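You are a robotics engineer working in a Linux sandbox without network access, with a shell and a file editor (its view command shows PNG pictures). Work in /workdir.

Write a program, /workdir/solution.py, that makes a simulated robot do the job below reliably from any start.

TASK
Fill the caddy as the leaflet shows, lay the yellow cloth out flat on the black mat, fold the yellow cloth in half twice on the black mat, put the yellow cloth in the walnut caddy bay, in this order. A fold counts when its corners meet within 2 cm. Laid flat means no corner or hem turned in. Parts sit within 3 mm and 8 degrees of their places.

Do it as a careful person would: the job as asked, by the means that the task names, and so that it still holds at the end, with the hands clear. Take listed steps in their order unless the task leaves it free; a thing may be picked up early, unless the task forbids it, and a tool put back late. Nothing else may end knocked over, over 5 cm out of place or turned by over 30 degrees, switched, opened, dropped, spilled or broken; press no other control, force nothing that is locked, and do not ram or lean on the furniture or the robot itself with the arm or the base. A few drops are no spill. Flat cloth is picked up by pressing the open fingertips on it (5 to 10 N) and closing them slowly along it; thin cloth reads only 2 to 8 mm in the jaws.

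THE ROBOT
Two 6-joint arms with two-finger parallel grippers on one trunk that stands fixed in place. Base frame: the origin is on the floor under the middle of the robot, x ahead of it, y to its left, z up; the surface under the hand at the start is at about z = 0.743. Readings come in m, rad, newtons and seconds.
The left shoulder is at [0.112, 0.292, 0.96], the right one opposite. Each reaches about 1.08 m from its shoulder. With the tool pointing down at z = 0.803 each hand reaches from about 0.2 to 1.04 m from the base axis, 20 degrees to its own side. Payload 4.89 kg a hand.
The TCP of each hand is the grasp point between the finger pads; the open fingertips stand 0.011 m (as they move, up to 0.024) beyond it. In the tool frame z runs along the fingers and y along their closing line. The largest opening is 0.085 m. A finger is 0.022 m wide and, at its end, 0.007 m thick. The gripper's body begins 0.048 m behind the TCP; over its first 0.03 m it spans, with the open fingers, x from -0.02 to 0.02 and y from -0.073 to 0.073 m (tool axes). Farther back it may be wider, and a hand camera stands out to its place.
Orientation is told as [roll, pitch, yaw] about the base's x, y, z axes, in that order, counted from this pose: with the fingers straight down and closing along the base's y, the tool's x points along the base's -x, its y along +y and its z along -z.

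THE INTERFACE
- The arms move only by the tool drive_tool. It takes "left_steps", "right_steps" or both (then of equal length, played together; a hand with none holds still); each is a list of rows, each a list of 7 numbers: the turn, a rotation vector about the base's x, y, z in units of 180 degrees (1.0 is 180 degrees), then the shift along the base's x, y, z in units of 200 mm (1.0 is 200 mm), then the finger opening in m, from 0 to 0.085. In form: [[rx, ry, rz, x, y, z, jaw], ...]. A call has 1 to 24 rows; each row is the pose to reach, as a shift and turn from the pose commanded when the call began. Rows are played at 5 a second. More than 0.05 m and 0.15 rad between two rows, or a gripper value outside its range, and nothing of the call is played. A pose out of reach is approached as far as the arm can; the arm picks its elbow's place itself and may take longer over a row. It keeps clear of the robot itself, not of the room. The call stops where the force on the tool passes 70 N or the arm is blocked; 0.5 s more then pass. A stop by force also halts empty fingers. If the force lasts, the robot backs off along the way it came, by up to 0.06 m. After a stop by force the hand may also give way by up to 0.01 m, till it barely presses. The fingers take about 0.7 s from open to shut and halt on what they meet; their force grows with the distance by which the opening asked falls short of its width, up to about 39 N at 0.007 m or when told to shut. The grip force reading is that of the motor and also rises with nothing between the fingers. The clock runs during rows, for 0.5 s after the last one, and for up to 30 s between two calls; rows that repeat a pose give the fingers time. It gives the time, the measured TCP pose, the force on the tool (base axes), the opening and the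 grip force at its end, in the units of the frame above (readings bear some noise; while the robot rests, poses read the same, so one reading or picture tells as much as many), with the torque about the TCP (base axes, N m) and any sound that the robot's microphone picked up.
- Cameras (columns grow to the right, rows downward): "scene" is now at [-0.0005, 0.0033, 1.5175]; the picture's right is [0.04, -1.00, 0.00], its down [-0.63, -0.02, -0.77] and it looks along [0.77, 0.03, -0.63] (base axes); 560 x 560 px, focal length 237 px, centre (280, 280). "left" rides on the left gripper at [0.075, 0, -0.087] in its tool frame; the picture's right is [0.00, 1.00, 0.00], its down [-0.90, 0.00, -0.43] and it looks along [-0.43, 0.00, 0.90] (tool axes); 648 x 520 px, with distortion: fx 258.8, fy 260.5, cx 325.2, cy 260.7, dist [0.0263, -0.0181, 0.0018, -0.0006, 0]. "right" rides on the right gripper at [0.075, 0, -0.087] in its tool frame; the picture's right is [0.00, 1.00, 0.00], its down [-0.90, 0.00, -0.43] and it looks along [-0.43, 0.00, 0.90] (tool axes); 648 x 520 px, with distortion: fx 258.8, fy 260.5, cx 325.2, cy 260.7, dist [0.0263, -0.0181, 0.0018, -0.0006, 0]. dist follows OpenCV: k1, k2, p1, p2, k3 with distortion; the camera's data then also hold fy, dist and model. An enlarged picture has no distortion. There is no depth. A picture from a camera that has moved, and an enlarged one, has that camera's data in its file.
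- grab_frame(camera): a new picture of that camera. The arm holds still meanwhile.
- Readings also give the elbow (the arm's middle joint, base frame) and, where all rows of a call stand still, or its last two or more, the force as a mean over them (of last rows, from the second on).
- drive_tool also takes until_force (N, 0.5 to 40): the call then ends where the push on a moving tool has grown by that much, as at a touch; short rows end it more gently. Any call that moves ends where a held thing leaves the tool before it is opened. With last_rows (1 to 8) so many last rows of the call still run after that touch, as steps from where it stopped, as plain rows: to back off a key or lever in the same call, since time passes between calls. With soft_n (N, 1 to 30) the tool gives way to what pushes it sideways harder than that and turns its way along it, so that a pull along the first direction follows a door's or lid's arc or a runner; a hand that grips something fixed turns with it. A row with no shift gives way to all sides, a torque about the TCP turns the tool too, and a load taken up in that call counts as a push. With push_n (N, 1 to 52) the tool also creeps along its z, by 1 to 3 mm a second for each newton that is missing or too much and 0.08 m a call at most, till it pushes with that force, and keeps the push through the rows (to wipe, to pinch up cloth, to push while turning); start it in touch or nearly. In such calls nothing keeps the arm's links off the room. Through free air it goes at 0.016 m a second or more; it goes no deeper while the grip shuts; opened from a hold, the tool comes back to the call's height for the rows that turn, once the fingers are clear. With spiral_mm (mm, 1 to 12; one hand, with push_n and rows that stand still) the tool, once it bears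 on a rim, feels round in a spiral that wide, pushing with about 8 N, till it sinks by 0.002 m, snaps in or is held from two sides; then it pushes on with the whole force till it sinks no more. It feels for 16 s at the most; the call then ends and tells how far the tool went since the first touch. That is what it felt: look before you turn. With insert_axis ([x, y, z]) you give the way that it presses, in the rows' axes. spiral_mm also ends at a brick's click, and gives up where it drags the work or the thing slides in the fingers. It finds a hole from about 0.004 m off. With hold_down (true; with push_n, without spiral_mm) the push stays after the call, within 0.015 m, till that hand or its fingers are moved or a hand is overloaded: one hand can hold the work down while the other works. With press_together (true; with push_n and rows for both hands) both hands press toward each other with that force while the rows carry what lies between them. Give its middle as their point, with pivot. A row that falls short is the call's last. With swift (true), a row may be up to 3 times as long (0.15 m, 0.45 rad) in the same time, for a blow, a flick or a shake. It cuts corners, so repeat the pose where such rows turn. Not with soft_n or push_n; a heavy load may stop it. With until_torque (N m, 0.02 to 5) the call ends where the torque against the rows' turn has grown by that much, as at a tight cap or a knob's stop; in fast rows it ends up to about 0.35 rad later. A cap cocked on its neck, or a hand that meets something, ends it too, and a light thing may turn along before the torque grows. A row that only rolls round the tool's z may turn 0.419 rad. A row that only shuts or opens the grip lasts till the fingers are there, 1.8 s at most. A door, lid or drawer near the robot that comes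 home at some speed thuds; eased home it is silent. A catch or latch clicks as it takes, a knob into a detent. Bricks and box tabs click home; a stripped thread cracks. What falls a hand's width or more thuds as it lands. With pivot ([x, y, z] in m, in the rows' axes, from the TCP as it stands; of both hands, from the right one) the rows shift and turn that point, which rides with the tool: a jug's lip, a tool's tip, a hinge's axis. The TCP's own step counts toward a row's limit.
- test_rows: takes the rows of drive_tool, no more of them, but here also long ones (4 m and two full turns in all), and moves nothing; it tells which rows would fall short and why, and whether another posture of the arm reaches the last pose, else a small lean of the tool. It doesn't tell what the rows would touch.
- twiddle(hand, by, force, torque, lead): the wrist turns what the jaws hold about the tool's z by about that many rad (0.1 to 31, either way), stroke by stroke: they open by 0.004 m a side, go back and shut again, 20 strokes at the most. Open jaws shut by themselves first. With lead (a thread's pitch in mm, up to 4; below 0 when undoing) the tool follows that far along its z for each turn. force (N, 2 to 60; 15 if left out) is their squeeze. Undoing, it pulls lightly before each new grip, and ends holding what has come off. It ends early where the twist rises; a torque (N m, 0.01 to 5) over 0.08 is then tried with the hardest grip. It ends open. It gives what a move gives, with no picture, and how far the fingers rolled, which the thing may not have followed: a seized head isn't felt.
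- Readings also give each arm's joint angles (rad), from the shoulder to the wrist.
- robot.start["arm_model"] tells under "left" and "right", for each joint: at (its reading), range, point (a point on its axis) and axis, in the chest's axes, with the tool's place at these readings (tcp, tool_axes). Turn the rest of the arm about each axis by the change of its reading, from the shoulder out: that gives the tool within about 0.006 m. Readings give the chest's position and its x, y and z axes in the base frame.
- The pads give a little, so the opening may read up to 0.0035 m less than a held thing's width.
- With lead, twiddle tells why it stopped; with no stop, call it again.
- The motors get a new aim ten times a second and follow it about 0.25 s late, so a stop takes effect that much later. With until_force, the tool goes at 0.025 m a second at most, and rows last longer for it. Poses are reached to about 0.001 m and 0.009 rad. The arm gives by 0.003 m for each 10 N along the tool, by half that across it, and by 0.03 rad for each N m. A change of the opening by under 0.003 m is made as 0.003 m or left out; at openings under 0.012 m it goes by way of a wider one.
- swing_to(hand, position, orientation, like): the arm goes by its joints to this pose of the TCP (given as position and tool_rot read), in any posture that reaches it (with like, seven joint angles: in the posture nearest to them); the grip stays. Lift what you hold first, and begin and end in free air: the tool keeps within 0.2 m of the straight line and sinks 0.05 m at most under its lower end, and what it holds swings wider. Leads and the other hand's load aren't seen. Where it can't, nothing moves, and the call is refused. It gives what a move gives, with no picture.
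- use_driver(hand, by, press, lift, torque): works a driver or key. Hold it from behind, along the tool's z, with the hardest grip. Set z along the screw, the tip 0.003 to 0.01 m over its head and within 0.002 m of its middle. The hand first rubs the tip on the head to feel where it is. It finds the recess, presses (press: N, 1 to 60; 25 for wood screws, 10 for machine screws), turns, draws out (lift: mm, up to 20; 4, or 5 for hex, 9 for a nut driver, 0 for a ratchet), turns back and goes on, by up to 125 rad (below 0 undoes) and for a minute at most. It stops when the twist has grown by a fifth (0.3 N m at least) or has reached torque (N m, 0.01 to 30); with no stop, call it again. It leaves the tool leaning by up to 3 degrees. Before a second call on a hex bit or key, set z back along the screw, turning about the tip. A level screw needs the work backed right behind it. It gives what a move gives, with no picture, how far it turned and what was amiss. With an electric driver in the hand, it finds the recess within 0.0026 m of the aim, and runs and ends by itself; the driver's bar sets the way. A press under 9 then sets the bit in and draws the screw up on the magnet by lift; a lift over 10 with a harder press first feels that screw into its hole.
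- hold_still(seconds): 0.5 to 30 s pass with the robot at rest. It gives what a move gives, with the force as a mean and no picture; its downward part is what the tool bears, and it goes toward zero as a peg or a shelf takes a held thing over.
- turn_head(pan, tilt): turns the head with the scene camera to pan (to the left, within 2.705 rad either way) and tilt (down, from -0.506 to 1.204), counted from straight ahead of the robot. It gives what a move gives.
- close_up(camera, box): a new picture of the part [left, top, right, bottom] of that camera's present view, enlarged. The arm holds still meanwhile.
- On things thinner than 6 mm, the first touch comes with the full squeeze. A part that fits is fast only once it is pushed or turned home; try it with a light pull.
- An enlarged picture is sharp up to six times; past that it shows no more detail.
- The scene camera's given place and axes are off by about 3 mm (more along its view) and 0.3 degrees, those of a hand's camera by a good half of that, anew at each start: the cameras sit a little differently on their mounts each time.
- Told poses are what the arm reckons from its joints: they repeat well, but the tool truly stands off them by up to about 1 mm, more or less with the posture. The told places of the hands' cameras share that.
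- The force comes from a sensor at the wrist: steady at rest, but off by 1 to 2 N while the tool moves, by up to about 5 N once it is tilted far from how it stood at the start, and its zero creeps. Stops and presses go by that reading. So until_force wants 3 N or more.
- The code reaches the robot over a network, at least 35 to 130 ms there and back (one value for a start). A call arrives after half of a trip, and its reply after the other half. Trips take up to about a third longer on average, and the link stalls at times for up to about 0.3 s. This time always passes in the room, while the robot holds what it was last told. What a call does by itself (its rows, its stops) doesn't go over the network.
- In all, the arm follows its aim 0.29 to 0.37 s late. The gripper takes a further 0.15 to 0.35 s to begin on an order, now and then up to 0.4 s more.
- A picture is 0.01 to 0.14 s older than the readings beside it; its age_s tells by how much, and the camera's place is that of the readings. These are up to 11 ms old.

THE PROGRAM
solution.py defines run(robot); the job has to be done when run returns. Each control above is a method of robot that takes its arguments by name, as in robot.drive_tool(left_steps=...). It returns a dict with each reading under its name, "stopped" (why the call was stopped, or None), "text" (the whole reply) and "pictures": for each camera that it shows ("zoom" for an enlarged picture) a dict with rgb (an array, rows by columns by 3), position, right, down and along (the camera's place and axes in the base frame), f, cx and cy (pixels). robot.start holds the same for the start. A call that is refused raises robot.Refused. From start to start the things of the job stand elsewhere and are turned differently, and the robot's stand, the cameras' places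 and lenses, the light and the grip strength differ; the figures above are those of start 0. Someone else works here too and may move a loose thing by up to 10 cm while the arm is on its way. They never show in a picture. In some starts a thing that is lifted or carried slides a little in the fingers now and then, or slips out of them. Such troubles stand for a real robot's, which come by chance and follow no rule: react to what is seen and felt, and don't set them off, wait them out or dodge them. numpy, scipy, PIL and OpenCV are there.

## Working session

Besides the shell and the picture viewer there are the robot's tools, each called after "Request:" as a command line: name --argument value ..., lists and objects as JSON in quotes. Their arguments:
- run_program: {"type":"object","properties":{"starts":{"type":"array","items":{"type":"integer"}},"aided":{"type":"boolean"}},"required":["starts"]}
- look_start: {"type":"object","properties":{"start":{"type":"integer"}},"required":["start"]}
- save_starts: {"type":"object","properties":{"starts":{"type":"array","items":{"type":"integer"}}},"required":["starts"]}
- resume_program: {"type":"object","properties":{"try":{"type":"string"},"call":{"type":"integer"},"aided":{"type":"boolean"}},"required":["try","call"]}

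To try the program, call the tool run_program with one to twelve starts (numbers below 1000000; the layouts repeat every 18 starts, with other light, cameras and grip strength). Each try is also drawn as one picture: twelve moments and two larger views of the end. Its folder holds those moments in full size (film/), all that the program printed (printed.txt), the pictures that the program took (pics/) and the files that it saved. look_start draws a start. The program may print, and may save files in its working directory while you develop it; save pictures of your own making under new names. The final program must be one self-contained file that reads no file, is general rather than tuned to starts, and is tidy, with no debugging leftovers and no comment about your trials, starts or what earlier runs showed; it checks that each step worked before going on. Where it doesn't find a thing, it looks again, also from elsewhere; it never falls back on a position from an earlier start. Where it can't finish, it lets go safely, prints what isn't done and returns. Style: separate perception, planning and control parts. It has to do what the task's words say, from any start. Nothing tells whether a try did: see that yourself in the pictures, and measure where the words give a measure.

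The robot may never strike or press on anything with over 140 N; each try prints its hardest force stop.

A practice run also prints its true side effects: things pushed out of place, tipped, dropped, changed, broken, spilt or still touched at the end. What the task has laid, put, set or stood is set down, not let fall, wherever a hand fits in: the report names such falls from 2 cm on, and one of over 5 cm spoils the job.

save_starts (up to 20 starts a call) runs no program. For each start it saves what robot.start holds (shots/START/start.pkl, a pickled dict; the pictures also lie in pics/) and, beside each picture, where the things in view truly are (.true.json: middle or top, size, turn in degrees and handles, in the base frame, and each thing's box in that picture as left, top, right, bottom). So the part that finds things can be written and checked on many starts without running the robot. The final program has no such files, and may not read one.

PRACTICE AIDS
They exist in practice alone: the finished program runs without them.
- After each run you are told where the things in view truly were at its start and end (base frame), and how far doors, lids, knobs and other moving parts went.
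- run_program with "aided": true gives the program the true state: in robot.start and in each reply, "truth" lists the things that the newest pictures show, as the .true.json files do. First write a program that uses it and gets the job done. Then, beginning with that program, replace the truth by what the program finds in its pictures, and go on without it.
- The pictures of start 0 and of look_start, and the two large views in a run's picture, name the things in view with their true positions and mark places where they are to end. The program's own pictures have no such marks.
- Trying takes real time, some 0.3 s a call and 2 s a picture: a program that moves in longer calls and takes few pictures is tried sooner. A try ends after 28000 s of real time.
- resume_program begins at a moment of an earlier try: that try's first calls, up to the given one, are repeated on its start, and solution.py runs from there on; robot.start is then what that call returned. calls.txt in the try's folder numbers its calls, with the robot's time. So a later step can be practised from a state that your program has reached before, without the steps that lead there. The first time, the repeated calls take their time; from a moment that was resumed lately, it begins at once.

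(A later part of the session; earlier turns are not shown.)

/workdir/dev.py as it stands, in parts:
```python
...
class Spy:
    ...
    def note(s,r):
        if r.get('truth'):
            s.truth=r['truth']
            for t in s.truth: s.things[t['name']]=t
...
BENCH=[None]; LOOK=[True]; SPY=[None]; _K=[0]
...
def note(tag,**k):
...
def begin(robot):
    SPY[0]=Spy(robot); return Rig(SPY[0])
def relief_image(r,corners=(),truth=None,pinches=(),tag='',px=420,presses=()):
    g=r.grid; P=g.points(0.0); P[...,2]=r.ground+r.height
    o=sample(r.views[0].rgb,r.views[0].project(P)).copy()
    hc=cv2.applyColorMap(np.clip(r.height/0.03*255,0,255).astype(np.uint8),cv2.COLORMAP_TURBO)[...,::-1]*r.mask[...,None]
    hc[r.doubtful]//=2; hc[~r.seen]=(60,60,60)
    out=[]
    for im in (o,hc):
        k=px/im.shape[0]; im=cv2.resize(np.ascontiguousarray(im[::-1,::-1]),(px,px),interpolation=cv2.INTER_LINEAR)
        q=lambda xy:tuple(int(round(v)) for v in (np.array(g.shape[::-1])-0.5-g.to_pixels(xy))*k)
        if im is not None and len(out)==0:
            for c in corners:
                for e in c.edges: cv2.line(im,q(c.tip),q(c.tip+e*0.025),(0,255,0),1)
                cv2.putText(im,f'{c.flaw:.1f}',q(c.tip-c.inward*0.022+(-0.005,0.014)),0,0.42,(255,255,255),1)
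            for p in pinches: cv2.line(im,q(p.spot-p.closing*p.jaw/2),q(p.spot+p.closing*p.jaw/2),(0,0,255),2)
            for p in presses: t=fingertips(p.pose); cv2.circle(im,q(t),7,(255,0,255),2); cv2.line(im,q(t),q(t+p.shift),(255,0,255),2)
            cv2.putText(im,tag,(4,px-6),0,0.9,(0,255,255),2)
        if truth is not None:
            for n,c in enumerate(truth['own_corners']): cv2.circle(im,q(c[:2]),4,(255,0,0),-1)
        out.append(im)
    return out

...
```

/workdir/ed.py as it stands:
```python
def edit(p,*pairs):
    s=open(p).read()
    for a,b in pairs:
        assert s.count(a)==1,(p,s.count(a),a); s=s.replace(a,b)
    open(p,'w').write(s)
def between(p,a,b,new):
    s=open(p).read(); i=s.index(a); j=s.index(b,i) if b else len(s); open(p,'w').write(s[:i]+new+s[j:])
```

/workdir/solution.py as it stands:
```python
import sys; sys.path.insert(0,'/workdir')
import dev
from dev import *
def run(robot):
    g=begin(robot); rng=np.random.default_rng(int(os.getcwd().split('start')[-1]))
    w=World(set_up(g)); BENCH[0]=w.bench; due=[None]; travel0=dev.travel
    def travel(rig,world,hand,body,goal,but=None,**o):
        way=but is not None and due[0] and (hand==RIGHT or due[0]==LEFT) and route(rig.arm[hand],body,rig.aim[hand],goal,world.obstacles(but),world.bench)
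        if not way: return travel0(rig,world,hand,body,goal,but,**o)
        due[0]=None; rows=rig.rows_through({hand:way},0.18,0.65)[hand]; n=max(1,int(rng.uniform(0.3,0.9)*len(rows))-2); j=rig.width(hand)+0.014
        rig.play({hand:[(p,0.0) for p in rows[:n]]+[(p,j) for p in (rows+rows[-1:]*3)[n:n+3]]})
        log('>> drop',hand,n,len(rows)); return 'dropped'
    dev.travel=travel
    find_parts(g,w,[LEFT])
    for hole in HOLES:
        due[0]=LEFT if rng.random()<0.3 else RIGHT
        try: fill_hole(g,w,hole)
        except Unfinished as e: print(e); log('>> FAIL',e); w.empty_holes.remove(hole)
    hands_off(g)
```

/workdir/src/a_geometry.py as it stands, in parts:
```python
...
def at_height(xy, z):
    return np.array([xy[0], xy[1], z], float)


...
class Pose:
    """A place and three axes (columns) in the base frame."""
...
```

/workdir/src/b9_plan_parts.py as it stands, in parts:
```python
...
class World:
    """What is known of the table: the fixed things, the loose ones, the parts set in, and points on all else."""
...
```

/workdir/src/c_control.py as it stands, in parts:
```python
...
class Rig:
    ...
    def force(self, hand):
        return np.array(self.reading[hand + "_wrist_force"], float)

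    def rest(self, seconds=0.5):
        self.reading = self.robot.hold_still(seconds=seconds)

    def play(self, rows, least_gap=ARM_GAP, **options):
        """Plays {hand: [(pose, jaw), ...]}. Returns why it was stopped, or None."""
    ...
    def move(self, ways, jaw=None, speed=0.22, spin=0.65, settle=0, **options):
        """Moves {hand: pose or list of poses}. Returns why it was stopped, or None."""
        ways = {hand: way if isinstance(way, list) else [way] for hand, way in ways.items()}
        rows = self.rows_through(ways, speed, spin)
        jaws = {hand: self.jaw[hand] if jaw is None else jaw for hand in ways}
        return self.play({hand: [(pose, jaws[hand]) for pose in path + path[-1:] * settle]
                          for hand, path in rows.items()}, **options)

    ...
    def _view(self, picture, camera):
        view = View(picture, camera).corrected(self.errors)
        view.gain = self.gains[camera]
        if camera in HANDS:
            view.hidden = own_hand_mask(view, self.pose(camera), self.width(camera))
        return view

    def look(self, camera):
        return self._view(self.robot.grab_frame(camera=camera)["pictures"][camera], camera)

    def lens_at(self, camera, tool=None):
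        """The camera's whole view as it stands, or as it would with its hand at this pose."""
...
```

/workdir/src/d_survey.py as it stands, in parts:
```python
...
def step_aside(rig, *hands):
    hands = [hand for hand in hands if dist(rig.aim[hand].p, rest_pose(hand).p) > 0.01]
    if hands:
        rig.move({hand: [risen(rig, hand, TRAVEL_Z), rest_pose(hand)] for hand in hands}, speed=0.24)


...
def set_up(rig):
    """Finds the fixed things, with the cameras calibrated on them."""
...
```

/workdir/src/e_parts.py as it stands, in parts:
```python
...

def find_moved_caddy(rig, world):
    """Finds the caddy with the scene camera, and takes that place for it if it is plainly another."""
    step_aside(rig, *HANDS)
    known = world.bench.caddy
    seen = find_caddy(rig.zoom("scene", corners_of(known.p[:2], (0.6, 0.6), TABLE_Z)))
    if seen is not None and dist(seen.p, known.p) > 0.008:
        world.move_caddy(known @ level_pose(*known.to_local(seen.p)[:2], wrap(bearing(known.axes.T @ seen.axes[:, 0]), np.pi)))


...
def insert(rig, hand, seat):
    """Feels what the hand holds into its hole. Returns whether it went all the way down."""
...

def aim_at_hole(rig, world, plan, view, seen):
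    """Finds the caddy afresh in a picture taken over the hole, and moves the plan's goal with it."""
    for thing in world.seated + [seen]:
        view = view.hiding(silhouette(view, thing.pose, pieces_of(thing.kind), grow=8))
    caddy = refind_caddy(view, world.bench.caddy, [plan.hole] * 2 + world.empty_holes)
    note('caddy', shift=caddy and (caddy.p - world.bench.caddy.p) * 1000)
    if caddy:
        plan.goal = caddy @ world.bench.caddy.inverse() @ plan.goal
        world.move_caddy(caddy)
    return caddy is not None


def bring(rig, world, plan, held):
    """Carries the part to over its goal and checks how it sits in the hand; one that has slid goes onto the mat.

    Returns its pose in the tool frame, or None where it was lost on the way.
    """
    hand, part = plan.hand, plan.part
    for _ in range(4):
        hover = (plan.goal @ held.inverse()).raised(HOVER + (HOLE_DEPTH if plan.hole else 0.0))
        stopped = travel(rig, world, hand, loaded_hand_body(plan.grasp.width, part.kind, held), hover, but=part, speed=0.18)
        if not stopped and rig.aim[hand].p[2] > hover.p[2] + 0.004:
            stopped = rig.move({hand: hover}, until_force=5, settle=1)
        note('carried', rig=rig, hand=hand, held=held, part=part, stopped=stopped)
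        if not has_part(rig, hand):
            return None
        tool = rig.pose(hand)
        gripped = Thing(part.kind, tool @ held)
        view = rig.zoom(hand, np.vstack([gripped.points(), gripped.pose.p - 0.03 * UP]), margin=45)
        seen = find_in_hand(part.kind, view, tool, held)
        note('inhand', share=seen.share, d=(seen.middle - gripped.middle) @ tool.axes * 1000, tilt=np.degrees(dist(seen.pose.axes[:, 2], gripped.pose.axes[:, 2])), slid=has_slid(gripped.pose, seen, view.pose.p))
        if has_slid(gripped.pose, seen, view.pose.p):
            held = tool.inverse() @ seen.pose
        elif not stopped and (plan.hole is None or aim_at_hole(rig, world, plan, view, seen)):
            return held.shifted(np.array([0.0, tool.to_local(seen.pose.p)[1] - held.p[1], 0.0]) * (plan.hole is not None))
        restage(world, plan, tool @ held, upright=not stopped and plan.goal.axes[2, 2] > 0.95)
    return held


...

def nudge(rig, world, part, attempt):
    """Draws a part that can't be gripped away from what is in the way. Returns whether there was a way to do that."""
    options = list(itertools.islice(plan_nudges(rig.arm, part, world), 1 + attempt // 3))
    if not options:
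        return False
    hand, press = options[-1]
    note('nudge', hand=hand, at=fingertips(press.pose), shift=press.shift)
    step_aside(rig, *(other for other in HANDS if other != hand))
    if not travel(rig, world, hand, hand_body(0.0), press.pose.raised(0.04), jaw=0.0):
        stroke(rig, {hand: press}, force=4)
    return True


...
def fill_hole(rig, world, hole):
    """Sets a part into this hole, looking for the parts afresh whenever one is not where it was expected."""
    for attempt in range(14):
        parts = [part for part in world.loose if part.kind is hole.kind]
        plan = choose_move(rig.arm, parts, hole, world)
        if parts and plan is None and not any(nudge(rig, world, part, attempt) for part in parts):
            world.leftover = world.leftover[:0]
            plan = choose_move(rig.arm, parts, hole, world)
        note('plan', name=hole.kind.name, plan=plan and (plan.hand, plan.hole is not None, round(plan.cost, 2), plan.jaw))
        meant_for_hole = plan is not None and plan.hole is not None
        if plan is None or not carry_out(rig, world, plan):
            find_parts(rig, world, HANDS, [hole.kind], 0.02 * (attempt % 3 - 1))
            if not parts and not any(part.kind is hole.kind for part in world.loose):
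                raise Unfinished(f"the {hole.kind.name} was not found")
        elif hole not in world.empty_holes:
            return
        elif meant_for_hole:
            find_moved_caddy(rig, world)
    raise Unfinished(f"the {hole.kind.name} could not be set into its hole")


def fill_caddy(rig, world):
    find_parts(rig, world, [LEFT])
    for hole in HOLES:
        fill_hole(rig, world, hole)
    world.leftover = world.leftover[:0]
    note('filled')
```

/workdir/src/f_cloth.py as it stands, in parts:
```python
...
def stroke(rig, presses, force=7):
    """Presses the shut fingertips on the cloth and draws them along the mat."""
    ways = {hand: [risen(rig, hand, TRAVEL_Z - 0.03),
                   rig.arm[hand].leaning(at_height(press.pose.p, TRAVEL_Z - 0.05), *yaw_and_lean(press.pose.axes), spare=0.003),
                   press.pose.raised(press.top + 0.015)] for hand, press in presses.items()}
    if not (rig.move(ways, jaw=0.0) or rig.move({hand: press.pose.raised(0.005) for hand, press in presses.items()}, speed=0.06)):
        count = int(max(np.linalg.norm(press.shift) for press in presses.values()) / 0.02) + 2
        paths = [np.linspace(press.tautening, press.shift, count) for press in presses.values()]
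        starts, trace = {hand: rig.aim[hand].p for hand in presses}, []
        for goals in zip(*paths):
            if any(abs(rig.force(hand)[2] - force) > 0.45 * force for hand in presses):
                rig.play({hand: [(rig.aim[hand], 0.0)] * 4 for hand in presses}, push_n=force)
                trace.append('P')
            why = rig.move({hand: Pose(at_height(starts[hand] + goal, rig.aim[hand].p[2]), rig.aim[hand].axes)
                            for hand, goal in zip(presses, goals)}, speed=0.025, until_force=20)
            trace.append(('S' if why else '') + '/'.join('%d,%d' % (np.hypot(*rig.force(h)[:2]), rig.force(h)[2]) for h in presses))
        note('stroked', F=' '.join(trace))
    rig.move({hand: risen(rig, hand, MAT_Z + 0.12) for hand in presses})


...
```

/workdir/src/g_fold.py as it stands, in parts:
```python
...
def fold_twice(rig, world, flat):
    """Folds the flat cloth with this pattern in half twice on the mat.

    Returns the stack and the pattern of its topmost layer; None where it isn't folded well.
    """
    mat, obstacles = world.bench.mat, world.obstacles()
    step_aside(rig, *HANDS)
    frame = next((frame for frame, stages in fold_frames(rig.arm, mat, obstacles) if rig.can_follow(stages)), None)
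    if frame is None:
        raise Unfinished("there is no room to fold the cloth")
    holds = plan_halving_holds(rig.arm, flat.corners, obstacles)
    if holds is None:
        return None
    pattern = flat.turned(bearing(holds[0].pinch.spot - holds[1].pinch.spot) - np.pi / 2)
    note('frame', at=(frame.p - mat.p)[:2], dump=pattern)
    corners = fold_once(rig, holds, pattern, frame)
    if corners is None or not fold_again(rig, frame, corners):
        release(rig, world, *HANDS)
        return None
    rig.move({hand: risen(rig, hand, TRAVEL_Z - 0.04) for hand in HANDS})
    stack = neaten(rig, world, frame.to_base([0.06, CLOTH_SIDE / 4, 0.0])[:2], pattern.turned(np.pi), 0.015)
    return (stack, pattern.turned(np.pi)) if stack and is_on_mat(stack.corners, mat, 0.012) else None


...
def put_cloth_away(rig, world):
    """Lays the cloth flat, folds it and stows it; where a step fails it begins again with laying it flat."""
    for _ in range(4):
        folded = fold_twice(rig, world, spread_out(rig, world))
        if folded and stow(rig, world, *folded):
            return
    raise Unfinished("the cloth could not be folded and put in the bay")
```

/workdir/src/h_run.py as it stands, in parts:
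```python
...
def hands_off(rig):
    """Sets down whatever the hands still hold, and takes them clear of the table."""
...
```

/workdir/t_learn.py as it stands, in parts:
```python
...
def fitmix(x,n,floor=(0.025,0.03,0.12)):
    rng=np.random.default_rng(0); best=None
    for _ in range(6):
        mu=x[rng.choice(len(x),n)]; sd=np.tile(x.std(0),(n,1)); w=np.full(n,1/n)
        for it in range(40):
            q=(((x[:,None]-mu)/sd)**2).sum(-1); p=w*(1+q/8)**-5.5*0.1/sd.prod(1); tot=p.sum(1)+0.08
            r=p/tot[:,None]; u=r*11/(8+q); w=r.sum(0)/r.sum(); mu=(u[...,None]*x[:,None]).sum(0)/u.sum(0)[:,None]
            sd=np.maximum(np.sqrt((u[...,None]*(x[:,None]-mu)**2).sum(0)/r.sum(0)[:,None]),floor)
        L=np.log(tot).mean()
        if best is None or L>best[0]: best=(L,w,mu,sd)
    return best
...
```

```bash
cd /workdir; python3 - <<'EOF'
from ed import *
edit('src/f_cloth.py',("starts, trace = {hand: rig.aim[hand].p for hand in presses}, []","starts = {hand: rig.aim[hand].p for hand in presses}"),
("                trace.append('P')\n",""),
("""            why = rig.move({hand: Pose(at_height(starts[hand] + goal, rig.aim[hand].p[2]), rig.aim[hand].axes)
                            for hand, goal in zip(presses, goals)}, speed=0.025, until_force=20)
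            trace.append(('S' if why else '') + '/'.join('%d,%d' % (np.hypot(*rig.force(h)[:2]), rig.force(h)[2]) for h in presses))
        note('stroked', F=' '.join(trace))
""","""            rig.move({hand: Pose(at_height(starts[hand] + goal, rig.aim[hand].p[2]), rig.aim[hand].axes)
                      for hand, goal in zip(presses, goals)}, speed=0.025, until_force=20)
            note('leg', F=('S' if rig.reading['stopped'] else '') + '/'.join('%d,%d' % (np.hypot(*rig.force(h)[:2]), rig.force(h)[2]) for h in presses))
"""))
edit('src/g_fold.py',("""    step_aside(rig, *HANDS)
    frame = next(""","""    frame = next("""),("""    mat, obstacles = world.bench.mat, world.obstacles()
    frame = next(""","""    find_moved_caddy(rig, world)
    mat, obstacles = world.bench.mat, world.obstacles()
    frame = next("""),("for _ in range(4):\n        folded","for _ in range(6):\n        folded"))
EOF
cat > build.py <<'EOF'
"""src/*.py -> one file without the note() calls; reports unused names and long lines"""
import ast,glob,sys,re,collections
HEAD='''"""Fills a caddy with its parts, lays a cloth flat, folds it twice and puts it in the caddy's bay.

The file runs from geometry and the looks of the things, through perception, planning and control, to the job's stages.
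"""
'''
src=''.join(open(f).read() for f in sorted(glob.glob('/workdir/src/*.py')))
lines=src.split('\n'); drop=set()
for n in ast.walk(ast.parse(src)):
    if isinstance(n,ast.Expr) and isinstance(n.value,ast.Call) and getattr(n.value.func,'id','')=='note': drop|=set(range(n.lineno-1,n.end_lineno))
out=HEAD+'\n'.join(l for i,l in enumerate(lines) if i not in drop)
tree=ast.parse(out); assert not re.search(r'\bnote\(|SPY',out)
use=collections.Counter([n.id for n in ast.walk(tree) if isinstance(n,ast.Name) and isinstance(n.ctx,ast.Load)]+[n.attr for n in ast.walk(tree) if isinstance(n,ast.Attribute) and isinstance(n.ctx,ast.Load)])
for n in ast.walk(tree):
    if isinstance(n,(ast.FunctionDef,ast.ClassDef)) and not use[n.name] and not n.name.startswith('__') and n.name!='run': print('unused',n.name)
    if isinstance(n,ast.FunctionDef):
        loads={m.id for m in ast.walk(n) if isinstance(m,ast.Name) and isinstance(m.ctx,ast.Load)}
        st={m.id for m in ast.walk(n) if isinstance(m,ast.Name) and isinstance(m.ctx,ast.Store)}|{a.arg for a in n.args.args}
        for x in st-loads-{'_','self','cls'}: print('unused in',n.name,x)
    if isinstance(n,ast.AnnAssign) and not use[n.target.id]: print('unused field',n.target.id)
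    if isinstance(n,ast.Attribute) and isinstance(n.ctx,ast.Store) and not use[n.attr]: print('unused attr',n.attr)
for n in tree.body:
    if isinstance(n,ast.Assign):
        for m in ast.walk(n):
            if isinstance(m,ast.Name) and isinstance(m.ctx,ast.Store) and not use[m.id]: print('unused const',m.id)
    if isinstance(n,(ast.Import,ast.ImportFrom)):
        for a in n.names:
            if not use[a.name]: print('unused import',a.name)
names=collections.Counter(n.name for n in tree.body if isinstance(n,(ast.FunctionDef,ast.ClassDef)))
print('dups',[k for k,v in names.items() if v>1],'lines',out.count('\n'),'longest',max(map(len,out.split('\n'))),'over 130:',sum(len(l)>130 for l in out.split('\n')))
open(sys.argv[1] if len(sys.argv)>1 else '/workdir/solution.py','w').write(out)
EOF
python3 build.py /tmp/sol.py; python3 -c "
import importlib.util,sys
s=importlib.util.spec_from_file_location('sol','/tmp/sol.py'); m=importlib.util.module_from_spec(s); sys.modules['sol']=m; s.loader.exec_module(m); print('ok')"; cat src/b4_cloth.py
```

```text
unused in aim_at_hole rig
unused in explain image
unused rest
unused look
unused attr doubtful
unused import numpy
dups ['nudge'] lines 3119 longest 141 over 130: 20
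ok


# =============================================================================
# Perception: the cloth
# =============================================================================

def cloth_mask(view, palest=-0.42):
    """Where a picture shows the yellow cloth."""
    red, blue, _ = colours(view)
    mask = ((blue < palest) & (red > 0.03) & (red < 0.1 - 0.28 * blue) & (red < 0.33)).astype(np.uint8)
    return cv2.morphologyEx(mask, cv2.MORPH_CLOSE, np.ones((5, 5), np.uint8))


def mottle(light, inside, finest):
    """The fine pattern of a picture at even contrast, in the part that counts."""
    def blur(image, sigma):
        return cv2.GaussianBlur(image * inside, (0, 0), sigma) / (cv2.GaussianBlur(inside, (0, 0), sigma) + 1e-4)

    detail = blur(light, finest) - blur(light, 3.5 * finest)
    return inside * detail / np.sqrt(blur(detail ** 2, 4.3 * finest) + 1e-5)


def weave(view):
    """The cloth's mottle, the part of the picture where it counts, and the cloth's mask."""
    mask = cloth_mask(view) * (1 if view.hidden is None else 1 - view.hidden)
    inside = cv2.erode(mask, np.ones((5, 5), np.uint8)).astype(np.float32)
    return np.dstack([mottle(view.shades[..., :2].mean(2), inside, 0.85), inside, mask.astype(np.float32)])


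def largest_patch(mask):
    count, labels, stats, _ = cv2.connectedComponentsWithStats(mask.astype(np.uint8))
    return labels == (1 + np.argmax(stats[1:, cv2.CC_STAT_AREA]) if count > 1 else -1)


def disc(radius):
    return cv2.getStructuringElement(cv2.MORPH_ELLIPSE, (2 * radius + 1,) * 2)


class Relief:
    """The cloth from above, matched between two pictures: where it lies, and how high above the ground."""

    def __init__(self, views, bench, centre, half):
        self.views, self.grid = views, Grid.around(centre, half, 0.0015)
        feet = self.grid.points(0.0)
        self.ground = ground_z(bench, feet[..., :2])
        levels = TABLE_Z + np.concatenate([np.arange(-0.001, 0.02, 0.001), np.arange(0.02, 0.075, 0.0018)])
        weaves = [weave(view) for view in views]
        scores = np.array([self._match(weaves, z) for z in levels])
        best = scores.max(0)
        sure = best > max(0.3, 0.55 * np.median(best[best > 0.3]) if best.max() > 0.3 else 0.0)
        self.mask = largest_patch(ndimage.binary_fill_holes(cv2.morphologyEx(
            cv2.morphologyEx(sure.astype(np.uint8), cv2.MORPH_OPEN, disc(1)), cv2.MORPH_CLOSE, disc(4))))
        nearest = ndimage.distance_transform_edt(~sure, return_distances=False, return_indices=True)
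        top = ndimage.median_filter(levels[scores.argmax(0)][tuple(nearest)], 5)
        self.top = ndimage.gaussian_filter(top, 2)
        self.height = np.where(self.mask, top - self.ground, 0.0).astype(np.float32)
        self.doubtful = self.mask & ~sure
        self.seen = np.all([view.shows(view.project(self.grid.points(MAT_Z)), 3) for view in views], axis=0)
        contours, _ = cv2.findContours(self.mask.astype(np.uint8), cv2.RETR_EXTERNAL, cv2.CHAIN_APPROX_NONE)
        self.outline = even_loop(self.grid.to_xy(contours[0][:, 0]), 0.002) if contours else np.zeros((0, 2))

    def _match(self, weaves, z):
        coarse = Grid(self.grid.low, self.grid.low + self.grid.step * (np.array(self.grid.shape) + 8), self.grid.step * 8)
        cells = np.float32(np.indices(self.grid.shape)[::-1].transpose(1, 2, 0) / 8)
        first, second = (sample(image, cv2.remap(np.float32(view.project(coarse.points(z))), cells, None, cv2.INTER_LINEAR))
                         for view, image in zip(self.views, weaves))
        both = first[..., 1] * second[..., 1]
        sums = cv2.GaussianBlur(np.dstack([first[..., 0] * second[..., 0], first[..., 0] ** 2 * both, second[..., 0] ** 2 * both]),
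                                (0, 0), 3.0)
        likeness = sums[..., 0] / np.sqrt(sums[..., 1] * sums[..., 2] + 0.001)
        return np.where(np.minimum(first[..., 2], second[..., 2]) > 0.5, likeness, -1.0).astype(np.float32)

    @property
    def share(self):
        """The area covered, as a share of the whole cloth's."""
        return float(self.mask.sum()) * (self.grid.step / CLOTH_SIDE) ** 2

    @property
    def is_cut_off(self):
        return bool(np.any(self.mask & ~ndimage.binary_erosion(self.seen, iterations=3)))

    @property
    def middle(self):
        return self.grid.to_xy(ndimage.center_of_mass(self.mask)[::-1])

    def at(self, image, xy):
        return sample(image.astype(np.float32), self.grid.to_pixels(xy))

    def surface(self, xy):
        return self.at(self.top, xy)

    def heights(self, xy):
        """The cloth's heights at those of these places that it covers."""
        inside = self.at(self.mask, xy) > 0.99
        return self.at(self.height, xy)[inside] if inside.any() else np.zeros(1)


def even_loop(points, step):
    """A closed line, smoothed and marked at even steps, running counterclockwise."""
    points = ndimage.gaussian_filter1d(points, 1.2, axis=0, mode="wrap")
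    points = points if cv2.contourArea(np.float32(points), oriented=True) > 0 else points[::-1]
    loop = np.vstack([points, points[:1]])
    marks = np.concatenate([[0.0], np.cumsum(np.linalg.norm(np.diff(loop, axis=0), axis=1))])
    return np.column_stack([np.interp(np.arange(0, marks[-1], step), marks, column) for column in loop.T])


@dataclass
class Corner:
    """A point that sticks out of the cloth's outline, its two edges, and how unlike a free flat corner it is."""
    tip: np.ndarray
    edges: np.ndarray
    angle: float
    height: float
    flaw: float

    @property
    def inward(self):
        return unit(self.edges.sum(0))


def find_corners(relief):
    """The corners of the cloth's outline, the cleanest first."""
    outline, reach = relief.outline, 22
    if len(outline) < 4 * reach:
        return []
    sharpness = sum(np.sum((np.roll(outline, k, 0) + np.roll(outline, -k, 0) - 2 * outline) * inward_normals(outline), 1) / k
                    for k in (5, 10, 18))
    corners = []
    for index in np.flatnonzero((sharpness == ndimage.maximum_filter1d(sharpness, 21, mode="wrap")) & (sharpness > 0.003)):
        tip = outline[index]
        sides = [outline[(index + way * np.arange(3, reach)) % len(outline)] for way in (1, -1)]
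        edges = np.array([unit(side[-6:].mean(0) - side[:3].mean(0)) for side in sides])
        crooked = max(np.abs((side - side.mean(0)) @ across(edge)).max() for side, edge in zip(sides, edges))
        angle = (bearing(edges[1]) - bearing(edges[0])) % (2 * np.pi)
        steps = np.arange(0.003, 0.045, 0.003)
        wedge = tip + np.array([a * edges[0] + b * edges[1] for a in steps for b in steps if a + b < 0.055])
        if angle > 2.6 or relief.at(relief.seen, tip + np.array([heading(a) * 0.012 for a in range(6)])).min() < 0.5:
            continue
        heights = relief.heights(wedge)
        height = float(np.percentile(heights, 80))
        blunt = max(np.abs((tip - side.mean(0)) @ across(edge)) for side, edge in zip(sides, edges))
        flaw = abs(angle - np.pi / 2) / 0.4 + crooked / 0.004 + blunt / 0.006 + max(0.0, height - 0.003) / 0.006
        corners.append(Corner(tip, edges, float(angle), height, float(flaw)))
    return sorted(corners, key=lambda corner: corner.flaw)


def inward_normals(outline):
    tangents = np.roll(outline, -4, 0) - np.roll(outline, 4, 0)
    return tangents[:, ::-1] * (-1, 1) / np.maximum(np.linalg.norm(tangents, axis=1, keepdims=True), 1e-9)


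@dataclass
class Hem:
    """A straight stretch of the cloth's outline, with the cloth on its left."""
    ends: np.ndarray
    share: float

    @property
    def length(self):
        return dist(*self.ends)

    @property
    def along(self):
        return unit(self.ends[1] - self.ends[0])

    @property
    def inward(self):
        return across(self.along)


def find_hems(relief, shortest=0.19):
    """The long straight stretches that bound the cloth."""
    outline = relief.outline
    depths = outline @ heading(np.radians(np.arange(360)))
    weights = np.exp(-((depths.max(0) - depths) / 0.005) ** 2)
    support = weights.sum(0)
    hems = []
    for index in np.flatnonzero((support == ndimage.maximum_filter1d(support, 51, mode="wrap")) & (support > 25)):
        along = heading(np.radians(index + 90))
        near = outline[depths[:, index] > depths[:, index].max() - 0.009]
        line = np.average(outline, axis=0, weights=weights[:, index])
        stations = (near - line) @ along
        if np.ptp(stations) > shortest:
            hems.append(Hem(line + np.outer([stations.min(), stations.max()], along), len(near) * 0.002 / np.ptp(stations)))
    return hems


@dataclass
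class Square:
    """Where the cloth would lie if it were flat, the points of it nearest the four corners, and its gaps by side."""
    pose: Pose
    tips: np.ndarray
    gaps: np.ndarray

    @property
    def corners(self):
        return self.pose.to_base(corners_of((0, 0), (CLOTH_SIDE, CLOTH_SIDE), 0.0))[:, :2]

    def outward(self, side):
        return heading(bearing(self.pose.axes[:, 0]) + (side - 1) * np.pi / 2)


def fit_square(relief, doubt):
    """The square of the cloth's size that holds its outline and touches it along the greatest length.

    The edge that faces along the plane vector doubt counts for less.
    """
    outline = relief.outline
    weights = 1 - 0.6 * np.maximum(-inward_normals(outline) @ doubt, 0)
    rough = np.radians(cv2.minAreaRect(np.float32(outline))[2])
    fits = []
    for angle in rough + np.radians(np.arange(-12, 12.1, 0.5)):
        score, centre = 0.0, np.zeros(2)
        for axis in (heading(angle), heading(angle + np.pi / 2)):
            places = outline @ axis
            middles = (places.min() + places.max()) / 2 + np.arange(-0.07, 0.07, 0.0005)
            beyond = np.abs(places - middles[:, None]) - CLOTH_SIDE / 2
            scores = np.sum(weights * np.exp(-(beyond / 0.003) ** 2) - 3 * (beyond > 0.005), axis=1)
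            score, centre = score + scores.max(), centre + axis * middles[scores.argmax()]
        fits.append((score, level_pose(*centre, wrap(angle, np.pi / 2))))
    pose = max(fits, key=lambda fit: fit[0])[1]
    corners = pose.to_base(corners_of((0, 0), (CLOTH_SIDE, CLOTH_SIDE), 0.0))[:, :2]
    sides = np.linspace(corners, np.roll(corners, -1, 0), 41, axis=1)
    tips = outline[np.argmax(outline @ (corners - pose.p[:2]).T, axis=0)]
    return Square(pose, tips, spatial.cKDTree(outline).query(sides)[0])


def is_flat(square, relief):
    return relief.share > 0.99 and square.gaps[:, 0].max() < 0.008 and square.gaps.max() < 0.013


def is_on_mat(points, mat, overhang=0.002):
    return bool(np.all(np.abs(mat.to_local(np.insert(points, 2, 0.0, axis=1))[:, :2]) < MAT_SIDE / 2 + overhang))


def is_in_bay(points, caddy):
    return bool(np.all(np.abs(caddy.to_local(np.insert(points, 2, 0.0, axis=1))[:, :2] - BAY_CENTRE) < np.array(BAY_SIZE) / 2 + 0.012))


def corner_near(view, frame, expected, height=0.001):
    """The outline's corner near a point of a frame, from its two edges, which run along the axes this high over the mat."""
    mask, signs, corner = cloth_mask(view, palest=-0.25).astype(np.float32), np.sign(expected), []
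    for axis in range(2):
        depths, insets = np.meshgrid(np.arange(-0.04, 0.04, 0.00025), np.linspace(0.01, 0.04, 9))
        points = expected + signs * np.dstack([depths, -insets])[..., ::1 - 2 * axis]
        covered = sample(mask, view.project(frame.to_base(np.insert(points, 2, MAT_Z + height, axis=2))))
        corner.append(expected[axis] + signs[axis] * (np.median(covered.sum(1)) * 0.00025 - 0.04))
    return np.array(corner)


def flat_corners(relief, square):
    """The exact corners of the flat cloth, counterclockwise."""
    local = [np.mean([corner_near(view, square.pose, expected) for view in relief.views], axis=0)
             for expected in corners_of((0, 0), (CLOTH_SIDE, CLOTH_SIDE), 0.0)[:, :2]]
    return square.pose.to_base(np.insert(local, 2, 0.0, axis=1))[:, :2]


def weave_map(views, frame, centre, half, surface):
    """The cloth's mottle round a point of a frame, at a millimetre a pixel; surface gives the cloth's z at any places."""
    points = frame.to_base(Grid.around(centre, half, 0.001).points(0.0))
    points[..., 2] = surface(points[..., :2])
    maps = []
    for view in views:
        pixels = view.project(points)
        inside = cv2.erode(np.float32(sample(np.float32(cloth_mask(view, palest=-0.25)), pixels) > 0.9), np.ones((3, 3)))
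        light = cv2.GaussianBlur(view.shades[..., :2].mean(2), (0, 0), 0.35 * dist(pixels[0, 0], pixels[0, 1]))
        maps.append(mottle(sample(light, pixels), inside, 0.7))
    total = np.sum(maps, axis=0)
    return np.float32(total / np.sqrt(np.sum(total ** 2) / (np.count_nonzero(total) + 1) + 1e-6))


@dataclass
class Pattern:
    """The relief of the flat cloth, its corners and the way it faces: by their mottle the corners are known again."""
    relief: Relief
    corners: np.ndarray
    yaw: float = 0.0

    def turned(self, angle):
        return replace(self, yaw=self.yaw + angle)

    def corner_near(self, views, frame, expected, surface):
        """The corner of the topmost layer near a point of a frame, with whose axes it runs; or None.

        A square at the corner is matched together with a strip along either edge, since a wrinkle may cross the other.
        """
        signs = np.sign(expected)
        seen = weave_map(views, frame, expected - 0.045 * signs, 0.08, surface)
        corner = self.corners[np.argmax(self.corners @ turn_z(self.yaw)[:2, :2] @ signs)]
        patches = [weave_map(self.relief.views, level_pose(*corner, self.yaw + skew), -0.045 * signs, 0.04, self.relief.surface)
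                   for skew in np.linspace(-0.25, 0.25, 17)]
        depths = np.abs(Grid.around(-0.045 * signs, 0.04, 0.001).points(0.0)[..., :2])
        square, *strips = (np.all(depths < size, axis=2) for size in ((0.035, 0.035), (0.029, 0.075), (0.075, 0.029)))
        weights = [np.float32(square / square.sum() + strip / strip.sum()) / 2 for strip in strips]
        scores = np.max([cv2.matchTemplate(seen, patch * weight, cv2.TM_CCORR) for patch in patches for weight in weights], axis=0)
        note('match', score=round(float(scores.max()), 2))
        return expected + np.argwhere(scores == scores.max())[0] * 0.001 - 0.04 if scores.max() > 0.33 else None


@dataclass
class Stack:
    """The box round the folded cloth, the share of it that is covered and the ground's z under it.

    In the box's frame: outer is the open corner of all layers together, tips are the points of the outline that stick
    out the most on either side of it, and top is the corner of the topmost layer, if it is known.
    """
    pose: Pose
    size: np.ndarray
    fill: float
    ground: float
    outer: np.ndarray
    tips: np.ndarray
    top: np.ndarray

    @property
    def corners(self):
        return self.pose.to_base(corners_of((0, 0), self.size, 0.0))[:, :2]

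    @property
    def is_a_quarter(self):
        return bool(np.all(np.abs(self.size - CLOTH_SIDE / 2) < 0.016)) and self.fill > 0.9

    @property
    def spread(self):
        return np.inf if self.top is None else spatial.distance.pdist([self.top, self.outer, *self.tips]).max()


def measure_stack(relief, pattern):
    """The stack whose open corners lie ahead on the left; pattern is that of its topmost layer."""
    yaw = wrap(np.radians(cv2.minAreaRect(np.float32(relief.outline))[2]), np.pi / 2)
    local = relief.outline @ turn_z(yaw)[:2, :2]
    low, high = np.percentile(local, (3, 97), axis=0)
    pose, size = level_pose(*turn_z(yaw)[:2, :2] @ (low + high) / 2, yaw), high - low
    near_corner = pose.to_base([*size / 2 - 0.02, 0.0])
    ground = float(relief.at(relief.ground, near_corner))
    outer = np.mean([corner_near(view, pose, size / 2, ground + 0.004 - MAT_Z) for view in relief.views], axis=0)
    outline = local - (low + high) / 2
    tips = outline[np.argmax(outline @ [[1.0, 0.5], [0.5, 1.0]], axis=0)]
    top = pattern.corner_near(relief.views, pose, size / 2, relief.surface)
    note('stack', top=top is not None and (top * 1000).round().tolist(), outer=(outer * 1000).round(), tips=(tips * 1000).round().tolist(),
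         true=[(pose.to_local(c)[:2] * 1000).round().tolist() for c in SPY[0].things.get('yellow cloth', {}).get('own_corners', [])])
    return Stack(pose, size, relief.share * CLOTH_SIDE ** 2 / np.prod(size), ground, outer, tips, top)
```

```bash
cd /workdir; grep -n "def nudge" src/*.py; python3 - <<'EOF'
from ed import *
edit('src/e_parts.py',("def nudge(rig","def make_room(rig"),("any(nudge(rig","any(make_room(rig"),("def aim_at_hole(rig, world","def aim_at_hole(world"),("aim_at_hole(rig, world, plan, view, seen)):","aim_at_hole(world, plan, view, seen)):"))
edit('src/c_control.py',('''    def rest(self, seconds=0.5):
        self.reading = self.robot.hold_still(seconds=seconds)

''',''),('''    def look(self, camera):
        return self._view(self.robot.grab_frame(camera=camera)["pictures"][camera], camera)

''',''))
edit('src/b4_cloth.py',("        self.doubtful = self.mask & ~sure\n",""))
edit('dev.py',("hc[r.doubtful]//=2; ",""))
EOF
python3 build.py /tmp/sol.py
cat > drv_full.py <<'EOF'
import sys; sys.path.insert(0,'/workdir')
from dev import *
def run(robot):
    g=begin(robot)
    try:
        w=World(set_up(g)); BENCH[0]=w.bench; fill_caddy(g,w); put_cloth_away(g,w); print('done',SPY[0].n)
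    except Unfinished as e: print('FAIL',e)
    finally: hands_off(g)
EOF
cp drv_full.py solution.py; cat pl.py; cat ls.sh lg.sh
```

```text
src/b2_see.py:159:def nudge(values):
src/e_parts.py:208:def nudge(rig, world, part, attempt):
unused in explain image
unused import numpy
dups [] lines 3112 longest 141 over 130: 20
"""compact account of the parts stage of runs"""
import sys,re,glob
for r in sorted(sum((glob.glob('runs/'+a+'*') for a in sys.argv[1:]),[])):
    out=[]; n=0; t=0
    for l in open(r+'/log.txt'):
        m=re.match(r'#(\d+) \S+ real \S+ t=(\S+)',l)
        if m:
            n=int(m[1]); t=m[2] if m[2]!='None' else t
            if 'held thing left' in l and re.search(r'g=([\d.]+)',l): out.append(f'<LEFT@{n} r{re.search(r"row (\d+)",l)[1]}/{re.search(r" n=(\d+)",l)[1]}>')
            elif 'STOP' in l and 'as much as was asked' not in l: out.append(f'<STOP@{n} {l.split("STOP")[1][18:70]}>')
        if l.startswith(">> plan {'name"):
            m=re.search(r"'name': '(\w+)[^']*', 'plan': (?:\('(\w)\w+', (\w)\w+, (?:np.float64\()?([\d.]+))?",l); out.append(f' {m[1]}:{m[2] or "NONE"}{"h" if m[3]=="T" else ""}'+(f'({m[4]})' if m[4] and float(m[4])>1 else ''))
        if l.startswith('>> inhand') and re.search(r"slid': (np.)?True",l): out.append('<slid>')
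        if l.startswith('>> drop'): out.append('<DROP>')
        if l.startswith('>> FAIL'): out.append('<FAIL>')
        if l.startswith('>> shove'): out.append('<noshove>' if 'None' in l else '<shove>')
        if l.startswith('>> push'): out.append('<push>')
        if l.startswith('>> spiral'): out.append('<spiral>')
        if l.startswith('>> caddy') and 'None' in l: out.append('<nocaddy>')
        if re.match(r'>> \d+ survey',l):
            k=l.split()[1]
            if not out or not out[-1].startswith(f'[S{k}'): out.append(f'[S{k}@{n}:0]')
            out[-1]=f'[S{k}@{n}:{int(out[-1].split(":")[1][:-1])+1}]'
        if l.startswith('>> filled'): out.append(f' FILLED@{n} t={t} '+l[9:].strip()); break
    print(r[5:],''.join(out))
#!/bin/bash
# ls.sh runprefix : one line of spreading per start, then the fold events
for r in $(ls -v runs | grep "^$1_"); do echo "== $r: $(./lg.sh $r 100 | grep -E '^[0-9]+ (kite|pair|hem|stroke|flat)' | awk '{printf "%s%s ", substr($2,1,1), substr($3,2)}')"; ./lg.sh $r 260 | grep -E '^(halved|corner|stack|script|plough|match|[0-9]+ folded|[0-9]+ flat)' | sed 's/\.0\b//g; s/array//g' | grep -v '^match'; done
#!/bin/bash
# lg.sh rundir : compact event log
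grep -E '>>|STOP' runs/$1/log.txt | grep -v "until_force" | sed -E 's,drive_tool t.*STOP,STOP,; s,; the commanded.*,,' | sed -E "s/np.float64\(([-0-9.e]{1,6})[-0-9e]*\)/\1/g; s/'//g; s/true-est/d/g; s/hand: //; s/name: //; s/^>> //; s/ real [0-9.]+//; s/ +/ /g" | cut -c1-${2:-170}
```

Request:
run_program --starts '[116,117,111,121]' --aided true

```text
start 116: the program ran to its end; ended at 1644 s after 807 calls; force stops 1, the hardest at 70 N; side effects: ck cloth is still touched; picture: runs/071_start116/film.png
truly, at the start (base frame, m): table oil bottle middle [0.582, 0.193, 0.784], turned -130.0 degrees; wood soap bottle middle [0.822, 0.211, 0.78], turned -160.0 degrees; touch up pen middle [0.672, 0.354, 0.792], turned -78.0 degrees; cork block middle [0.798, 0.331, 0.763], turned -123.0 degrees; wax tin middle [0.746, 0.197, 0.758], turned -132.0 degrees; wax applicator middle [0.789, 0.426, 0.765], turned -138.0 degrees; filler stick middle [0.712, 0.256, 0.766], turned -99.0 degrees; filler stick middle [0.671, 0.19, 0.766], turned 4.0 degrees; filler stick middle [0.579, 0.269, 0.766], turned 42.0 degrees; yellow cloth middle [0.397, 0.36, 0.76], its own corners [[0.347, 0.349, 0.741], [0.418, 0.287, 0.741], [0.34, 0.303, 0.752], [0.419, 0.488, 0.741]], 24% lying open; black mat top [0.512, -0.035, 0.743], turned -90.0 degrees; walnut caddy bay top [0.451, -0.355, 0.746], turned -90.0 degrees; leaflet middle [0.828, -0.119, 0.873], turned -97.0 degrees; pen holder middle [0.607, 0.341, 0.752], turned -78.0 degrees; walnut caddy middle [0.507, -0.355, 0.757], turned -90.0 degrees
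truly, at the end (base frame, m): table oil bottle middle [0.635, -0.28, 0.802], turned -129.0 degrees; wood soap bottle middle [0.637, -0.335, 0.798], turned -129.0 degrees; touch up pen middle [0.641, -0.383, 0.802], turned -90.0 degrees; cork block middle [0.641, -0.431, 0.781], turned -90.0 degrees; wax tin middle [0.585, -0.278, 0.776], turned -132.0 degrees; wax applicator middle [0.585, -0.335, 0.783], turned -139.0 degrees; filler stick middle [0.581, -0.445, 0.784], turned -90.0 degrees; filler stick middle [0.581, -0.379, 0.784], turned 0.0 degrees; filler stick middle [0.581, -0.412, 0.784], turned 0.0 degrees; yellow cloth middle [0.479, -0.444, 0.862], its own corners [[0.486, -0.499, 0.804], [0.47, -0.442, 1.035], [0.524, -0.412, 0.792], [0.457, -0.349, 0.747]], 20% lying open; black mat top [0.512, -0.035, 0.743], turned -90.0 degrees; walnut caddy bay top [0.451, -0.355, 0.746], turned -90.0 degrees; walnut caddy middle [0.507, -0.355, 0.757], turned -90.0 degrees; pen holder middle [0.607, 0.341, 0.752], turned -78.0 degrees
FAIL the cloth could not be seen well

start 117: the program ran to its end; ended at 1308 s after 735 calls; force stops 0; side effects: none; picture: runs/071_start117/film.png
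truly, at the start (base frame, m): table oil bottle middle [0.969, 0.293, 0.784], turned 84.0 degrees; wood soap bottle middle [0.787, 0.509, 0.78], turned 154.0 degrees; touch up pen middle [1.017, 0.445, 0.792], turned -85.0 degrees; cork block middle [1.065, 0.285, 0.763], turned 70.0 degrees; wax tin middle [0.834, 0.245, 0.758], turned -10.0 degrees; wax applicator middle [0.86, 0.351, 0.765], turned 169.0 degrees; filler stick middle [0.916, 0.251, 0.766], turned -59.0 degrees; filler stick middle [0.902, 0.287, 0.766], turned -119.0 degrees; filler stick middle [0.772, 0.278, 0.766], turned -164.0 degrees; yellow cloth middle [0.683, 0.343, 0.76], its own corners [[0.629, 0.346, 0.741], [0.673, 0.242, 0.741], [0.626, 0.295, 0.759], [0.711, 0.46, 0.741]], 22% lying open; black mat top [0.812, 0.015, 0.743], turned -90.0 degrees; walnut caddy bay top [0.751, -0.305, 0.746], turned -90.0 degrees
truly, at the end (base frame, m): table oil bottle middle [0.934, -0.229, 0.802], turned 84.0 degrees; wood soap bottle middle [0.936, -0.286, 0.798], turned -162.0 degrees; touch up pen middle [0.941, -0.334, 0.802], turned -89.0 degrees; cork block middle [0.94, -0.382, 0.781], turned 90.0 degrees; wax tin middle [0.885, -0.228, 0.776], turned -26.0 degrees; wax applicator middle [0.884, -0.285, 0.783], turned 169.0 degrees; filler stick middle [0.881, -0.362, 0.784], turned -90.0 degrees; filler stick middle [0.781, -0.016, 0.769], turned -89.0 degrees; filler stick middle [0.88, -0.33, 0.784], turned 180.0 degrees; yellow cloth middle [0.683, 0.343, 0.76], its own corners [[0.629, 0.346, 0.741], [0.673, 0.242, 0.741], [0.626, 0.295, 0.759], [0.711, 0.46, 0.741]], 22% lying open; black mat top [0.812, 0.015, 0.743], turned -90.0 degrees; walnut caddy bay top [0.751, -0.305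, 0.746], turned -90.0 degrees
FAIL the filler stick could not be set into its hole

start 111: the program ran to its end; ended at 2560 s after 1252 calls; force stops 0; side effects: none; picture: runs/071_start111/film.png
truly, at the start (base frame, m): table oil bottle middle [0.788, 0.533, 0.784], turned 150.0 degrees; wood soap bottle middle [0.946, 0.446, 0.78], turned -131.0 degrees; touch up pen middle [0.834, 0.404, 0.792], turned -99.0 degrees; cork block middle [0.743, 0.326, 0.763], turned -26.0 degrees; wax tin middle [0.936, 0.218, 0.758], turned 126.0 degrees; wax applicator middle [0.638, 0.325, 0.765], turned 30.0 degrees; filler stick middle [0.923, 0.308, 0.766], turned 73.0 degrees; filler stick middle [0.839, 0.513, 0.766], turned 115.0 degrees; filler stick middle [0.658, 0.227, 0.766], turned 8.0 degrees; yellow cloth middle [0.555, 0.378, 0.766], its own corners [[0.503, 0.376, 0.741], [0.542, 0.266, 0.741], [0.495, 0.334, 0.753], [0.604, 0.476, 0.741]], 20% lying open; black mat top [0.662, 0.015, 0.743], turned -90.0 degrees; walnut caddy bay top [0.601, -0.305, 0.746], turned -90.0 degrees; walnut caddy middle [0.657, -0.305, 0.757], turned -90.0 degrees
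truly, at the end (base frame, m): table oil bottle middle [0.786, -0.229, 0.802], turned 150.0 degrees; wood soap bottle middle [0.787, -0.285, 0.798], turned 62.0 degrees; touch up pen middle [0.792, -0.333, 0.802], turned -90.0 degrees; cork block middle [0.791, -0.382, 0.781], turned -90.0 degrees; wax tin middle [0.735, -0.228, 0.776], turned 128.0 degrees; wax applicator middle [0.736, -0.286, 0.783], turned 32.0 degrees; filler stick middle [0.731, -0.362, 0.784], turned 0.0 degrees; filler stick middle [0.732, -0.395, 0.784], turned 90.0 degrees; filler stick middle [0.732, -0.329, 0.784], turned 0.0 degrees; yellow cloth middle [0.623, -0.276, 0.75], its own corners [[0.693, -0.204, 0.747], [0.696, -0.206, 0.747], [0.681, -0.205, 0.748], [0.692, -0.22, 0.749]], 25% lying open; black mat top [0.662, 0.015, 0.743], turned -90.0 degrees; walnut caddy bay top [0.601, -0.305, 0.746], turned -90.0 degrees; walnut caddy middle [0.657, -0.305, 0.757], turned -90.0 degrees; pen holder middle [0.769, 0.415, 0.752], turned -99.0 degrees
done 1251

start 121: the program ran to its end; ended at 2419 s after 1142 calls; force stops 3, the hardest at 70 N; side effects: none; picture: runs/071_start121/film.png
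truly, at the start (base frame, m): table oil bottle middle [0.806, 0.398, 0.784], turned 175.0 degrees; wood soap bottle middle [0.734, 0.57, 0.78], turned -69.0 degrees; touch up pen middle [0.813, 0.485, 0.792], turned -90.0 degrees; cork block middle [0.884, 0.395, 0.763], turned 134.0 degrees; wax tin middle [0.637, 0.567, 0.758], turned 62.0 degrees; wax applicator middle [0.817, 0.3, 0.765], turned -113.0 degrees; filler stick middle [0.646, 0.339, 0.766], turned -9.0 degrees; filler stick middle [0.616, 0.393, 0.766], turned 82.0 degrees; filler stick middle [0.859, 0.456, 0.766], turned -36.0 degrees; yellow cloth middle [0.529, 0.392, 0.763], its own corners [[0.49, 0.405, 0.742], [0.516, 0.273, 0.741], [0.462, 0.384, 0.749], [0.61, 0.49, 0.741]], 21% lying open; black mat top [0.662, 0.065, 0.743], turned -90.0 degrees; walnut caddy bay top [0.601, -0.255, 0.746], turned -90.0 degrees; pen holder middle [0.747, 0.485, 0.752], turned -90.0 degrees; walnut caddy middle [0.657, -0.255, 0.757], turned -90.0 degrees
truly, at the end (base frame, m): table oil bottle middle [0.786, -0.179, 0.802], turned 175.0 degrees; wood soap bottle middle [0.787, -0.235, 0.798], turned -9.0 degrees; touch up pen middle [0.791, -0.284, 0.802], turned -89.0 degrees; cork block middle [0.791, -0.331, 0.781], turned 90.0 degrees; wax tin middle [0.735, -0.179, 0.776], turned 59.0 degrees; wax applicator middle [0.735, -0.235, 0.783], turned -113.0 degrees; filler stick middle [0.731, -0.279, 0.784], turned 1.0 degrees; filler stick middle [0.73, -0.312, 0.784], turned 90.0 degrees; filler stick middle [0.731, -0.345, 0.784], turned 0.0 degrees; yellow cloth middle [0.635, 0.114, 0.757], its own corners [[0.654, -0.001, 0.748], [0.687, 0.058, 0.744], [0.704, 0.067, 0.744], [0.512,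 0.133, 0.76]], 29% lying open; black mat top [0.662, 0.065, 0.743], turned -90.0 degrees; walnut caddy bay top [0.601, -0.255, 0.746], turned -90.0 degrees; pen holder middle [0.747, 0.485, 0.752], turned -90.0 degrees
FAIL the cloth could not be laid flat
```

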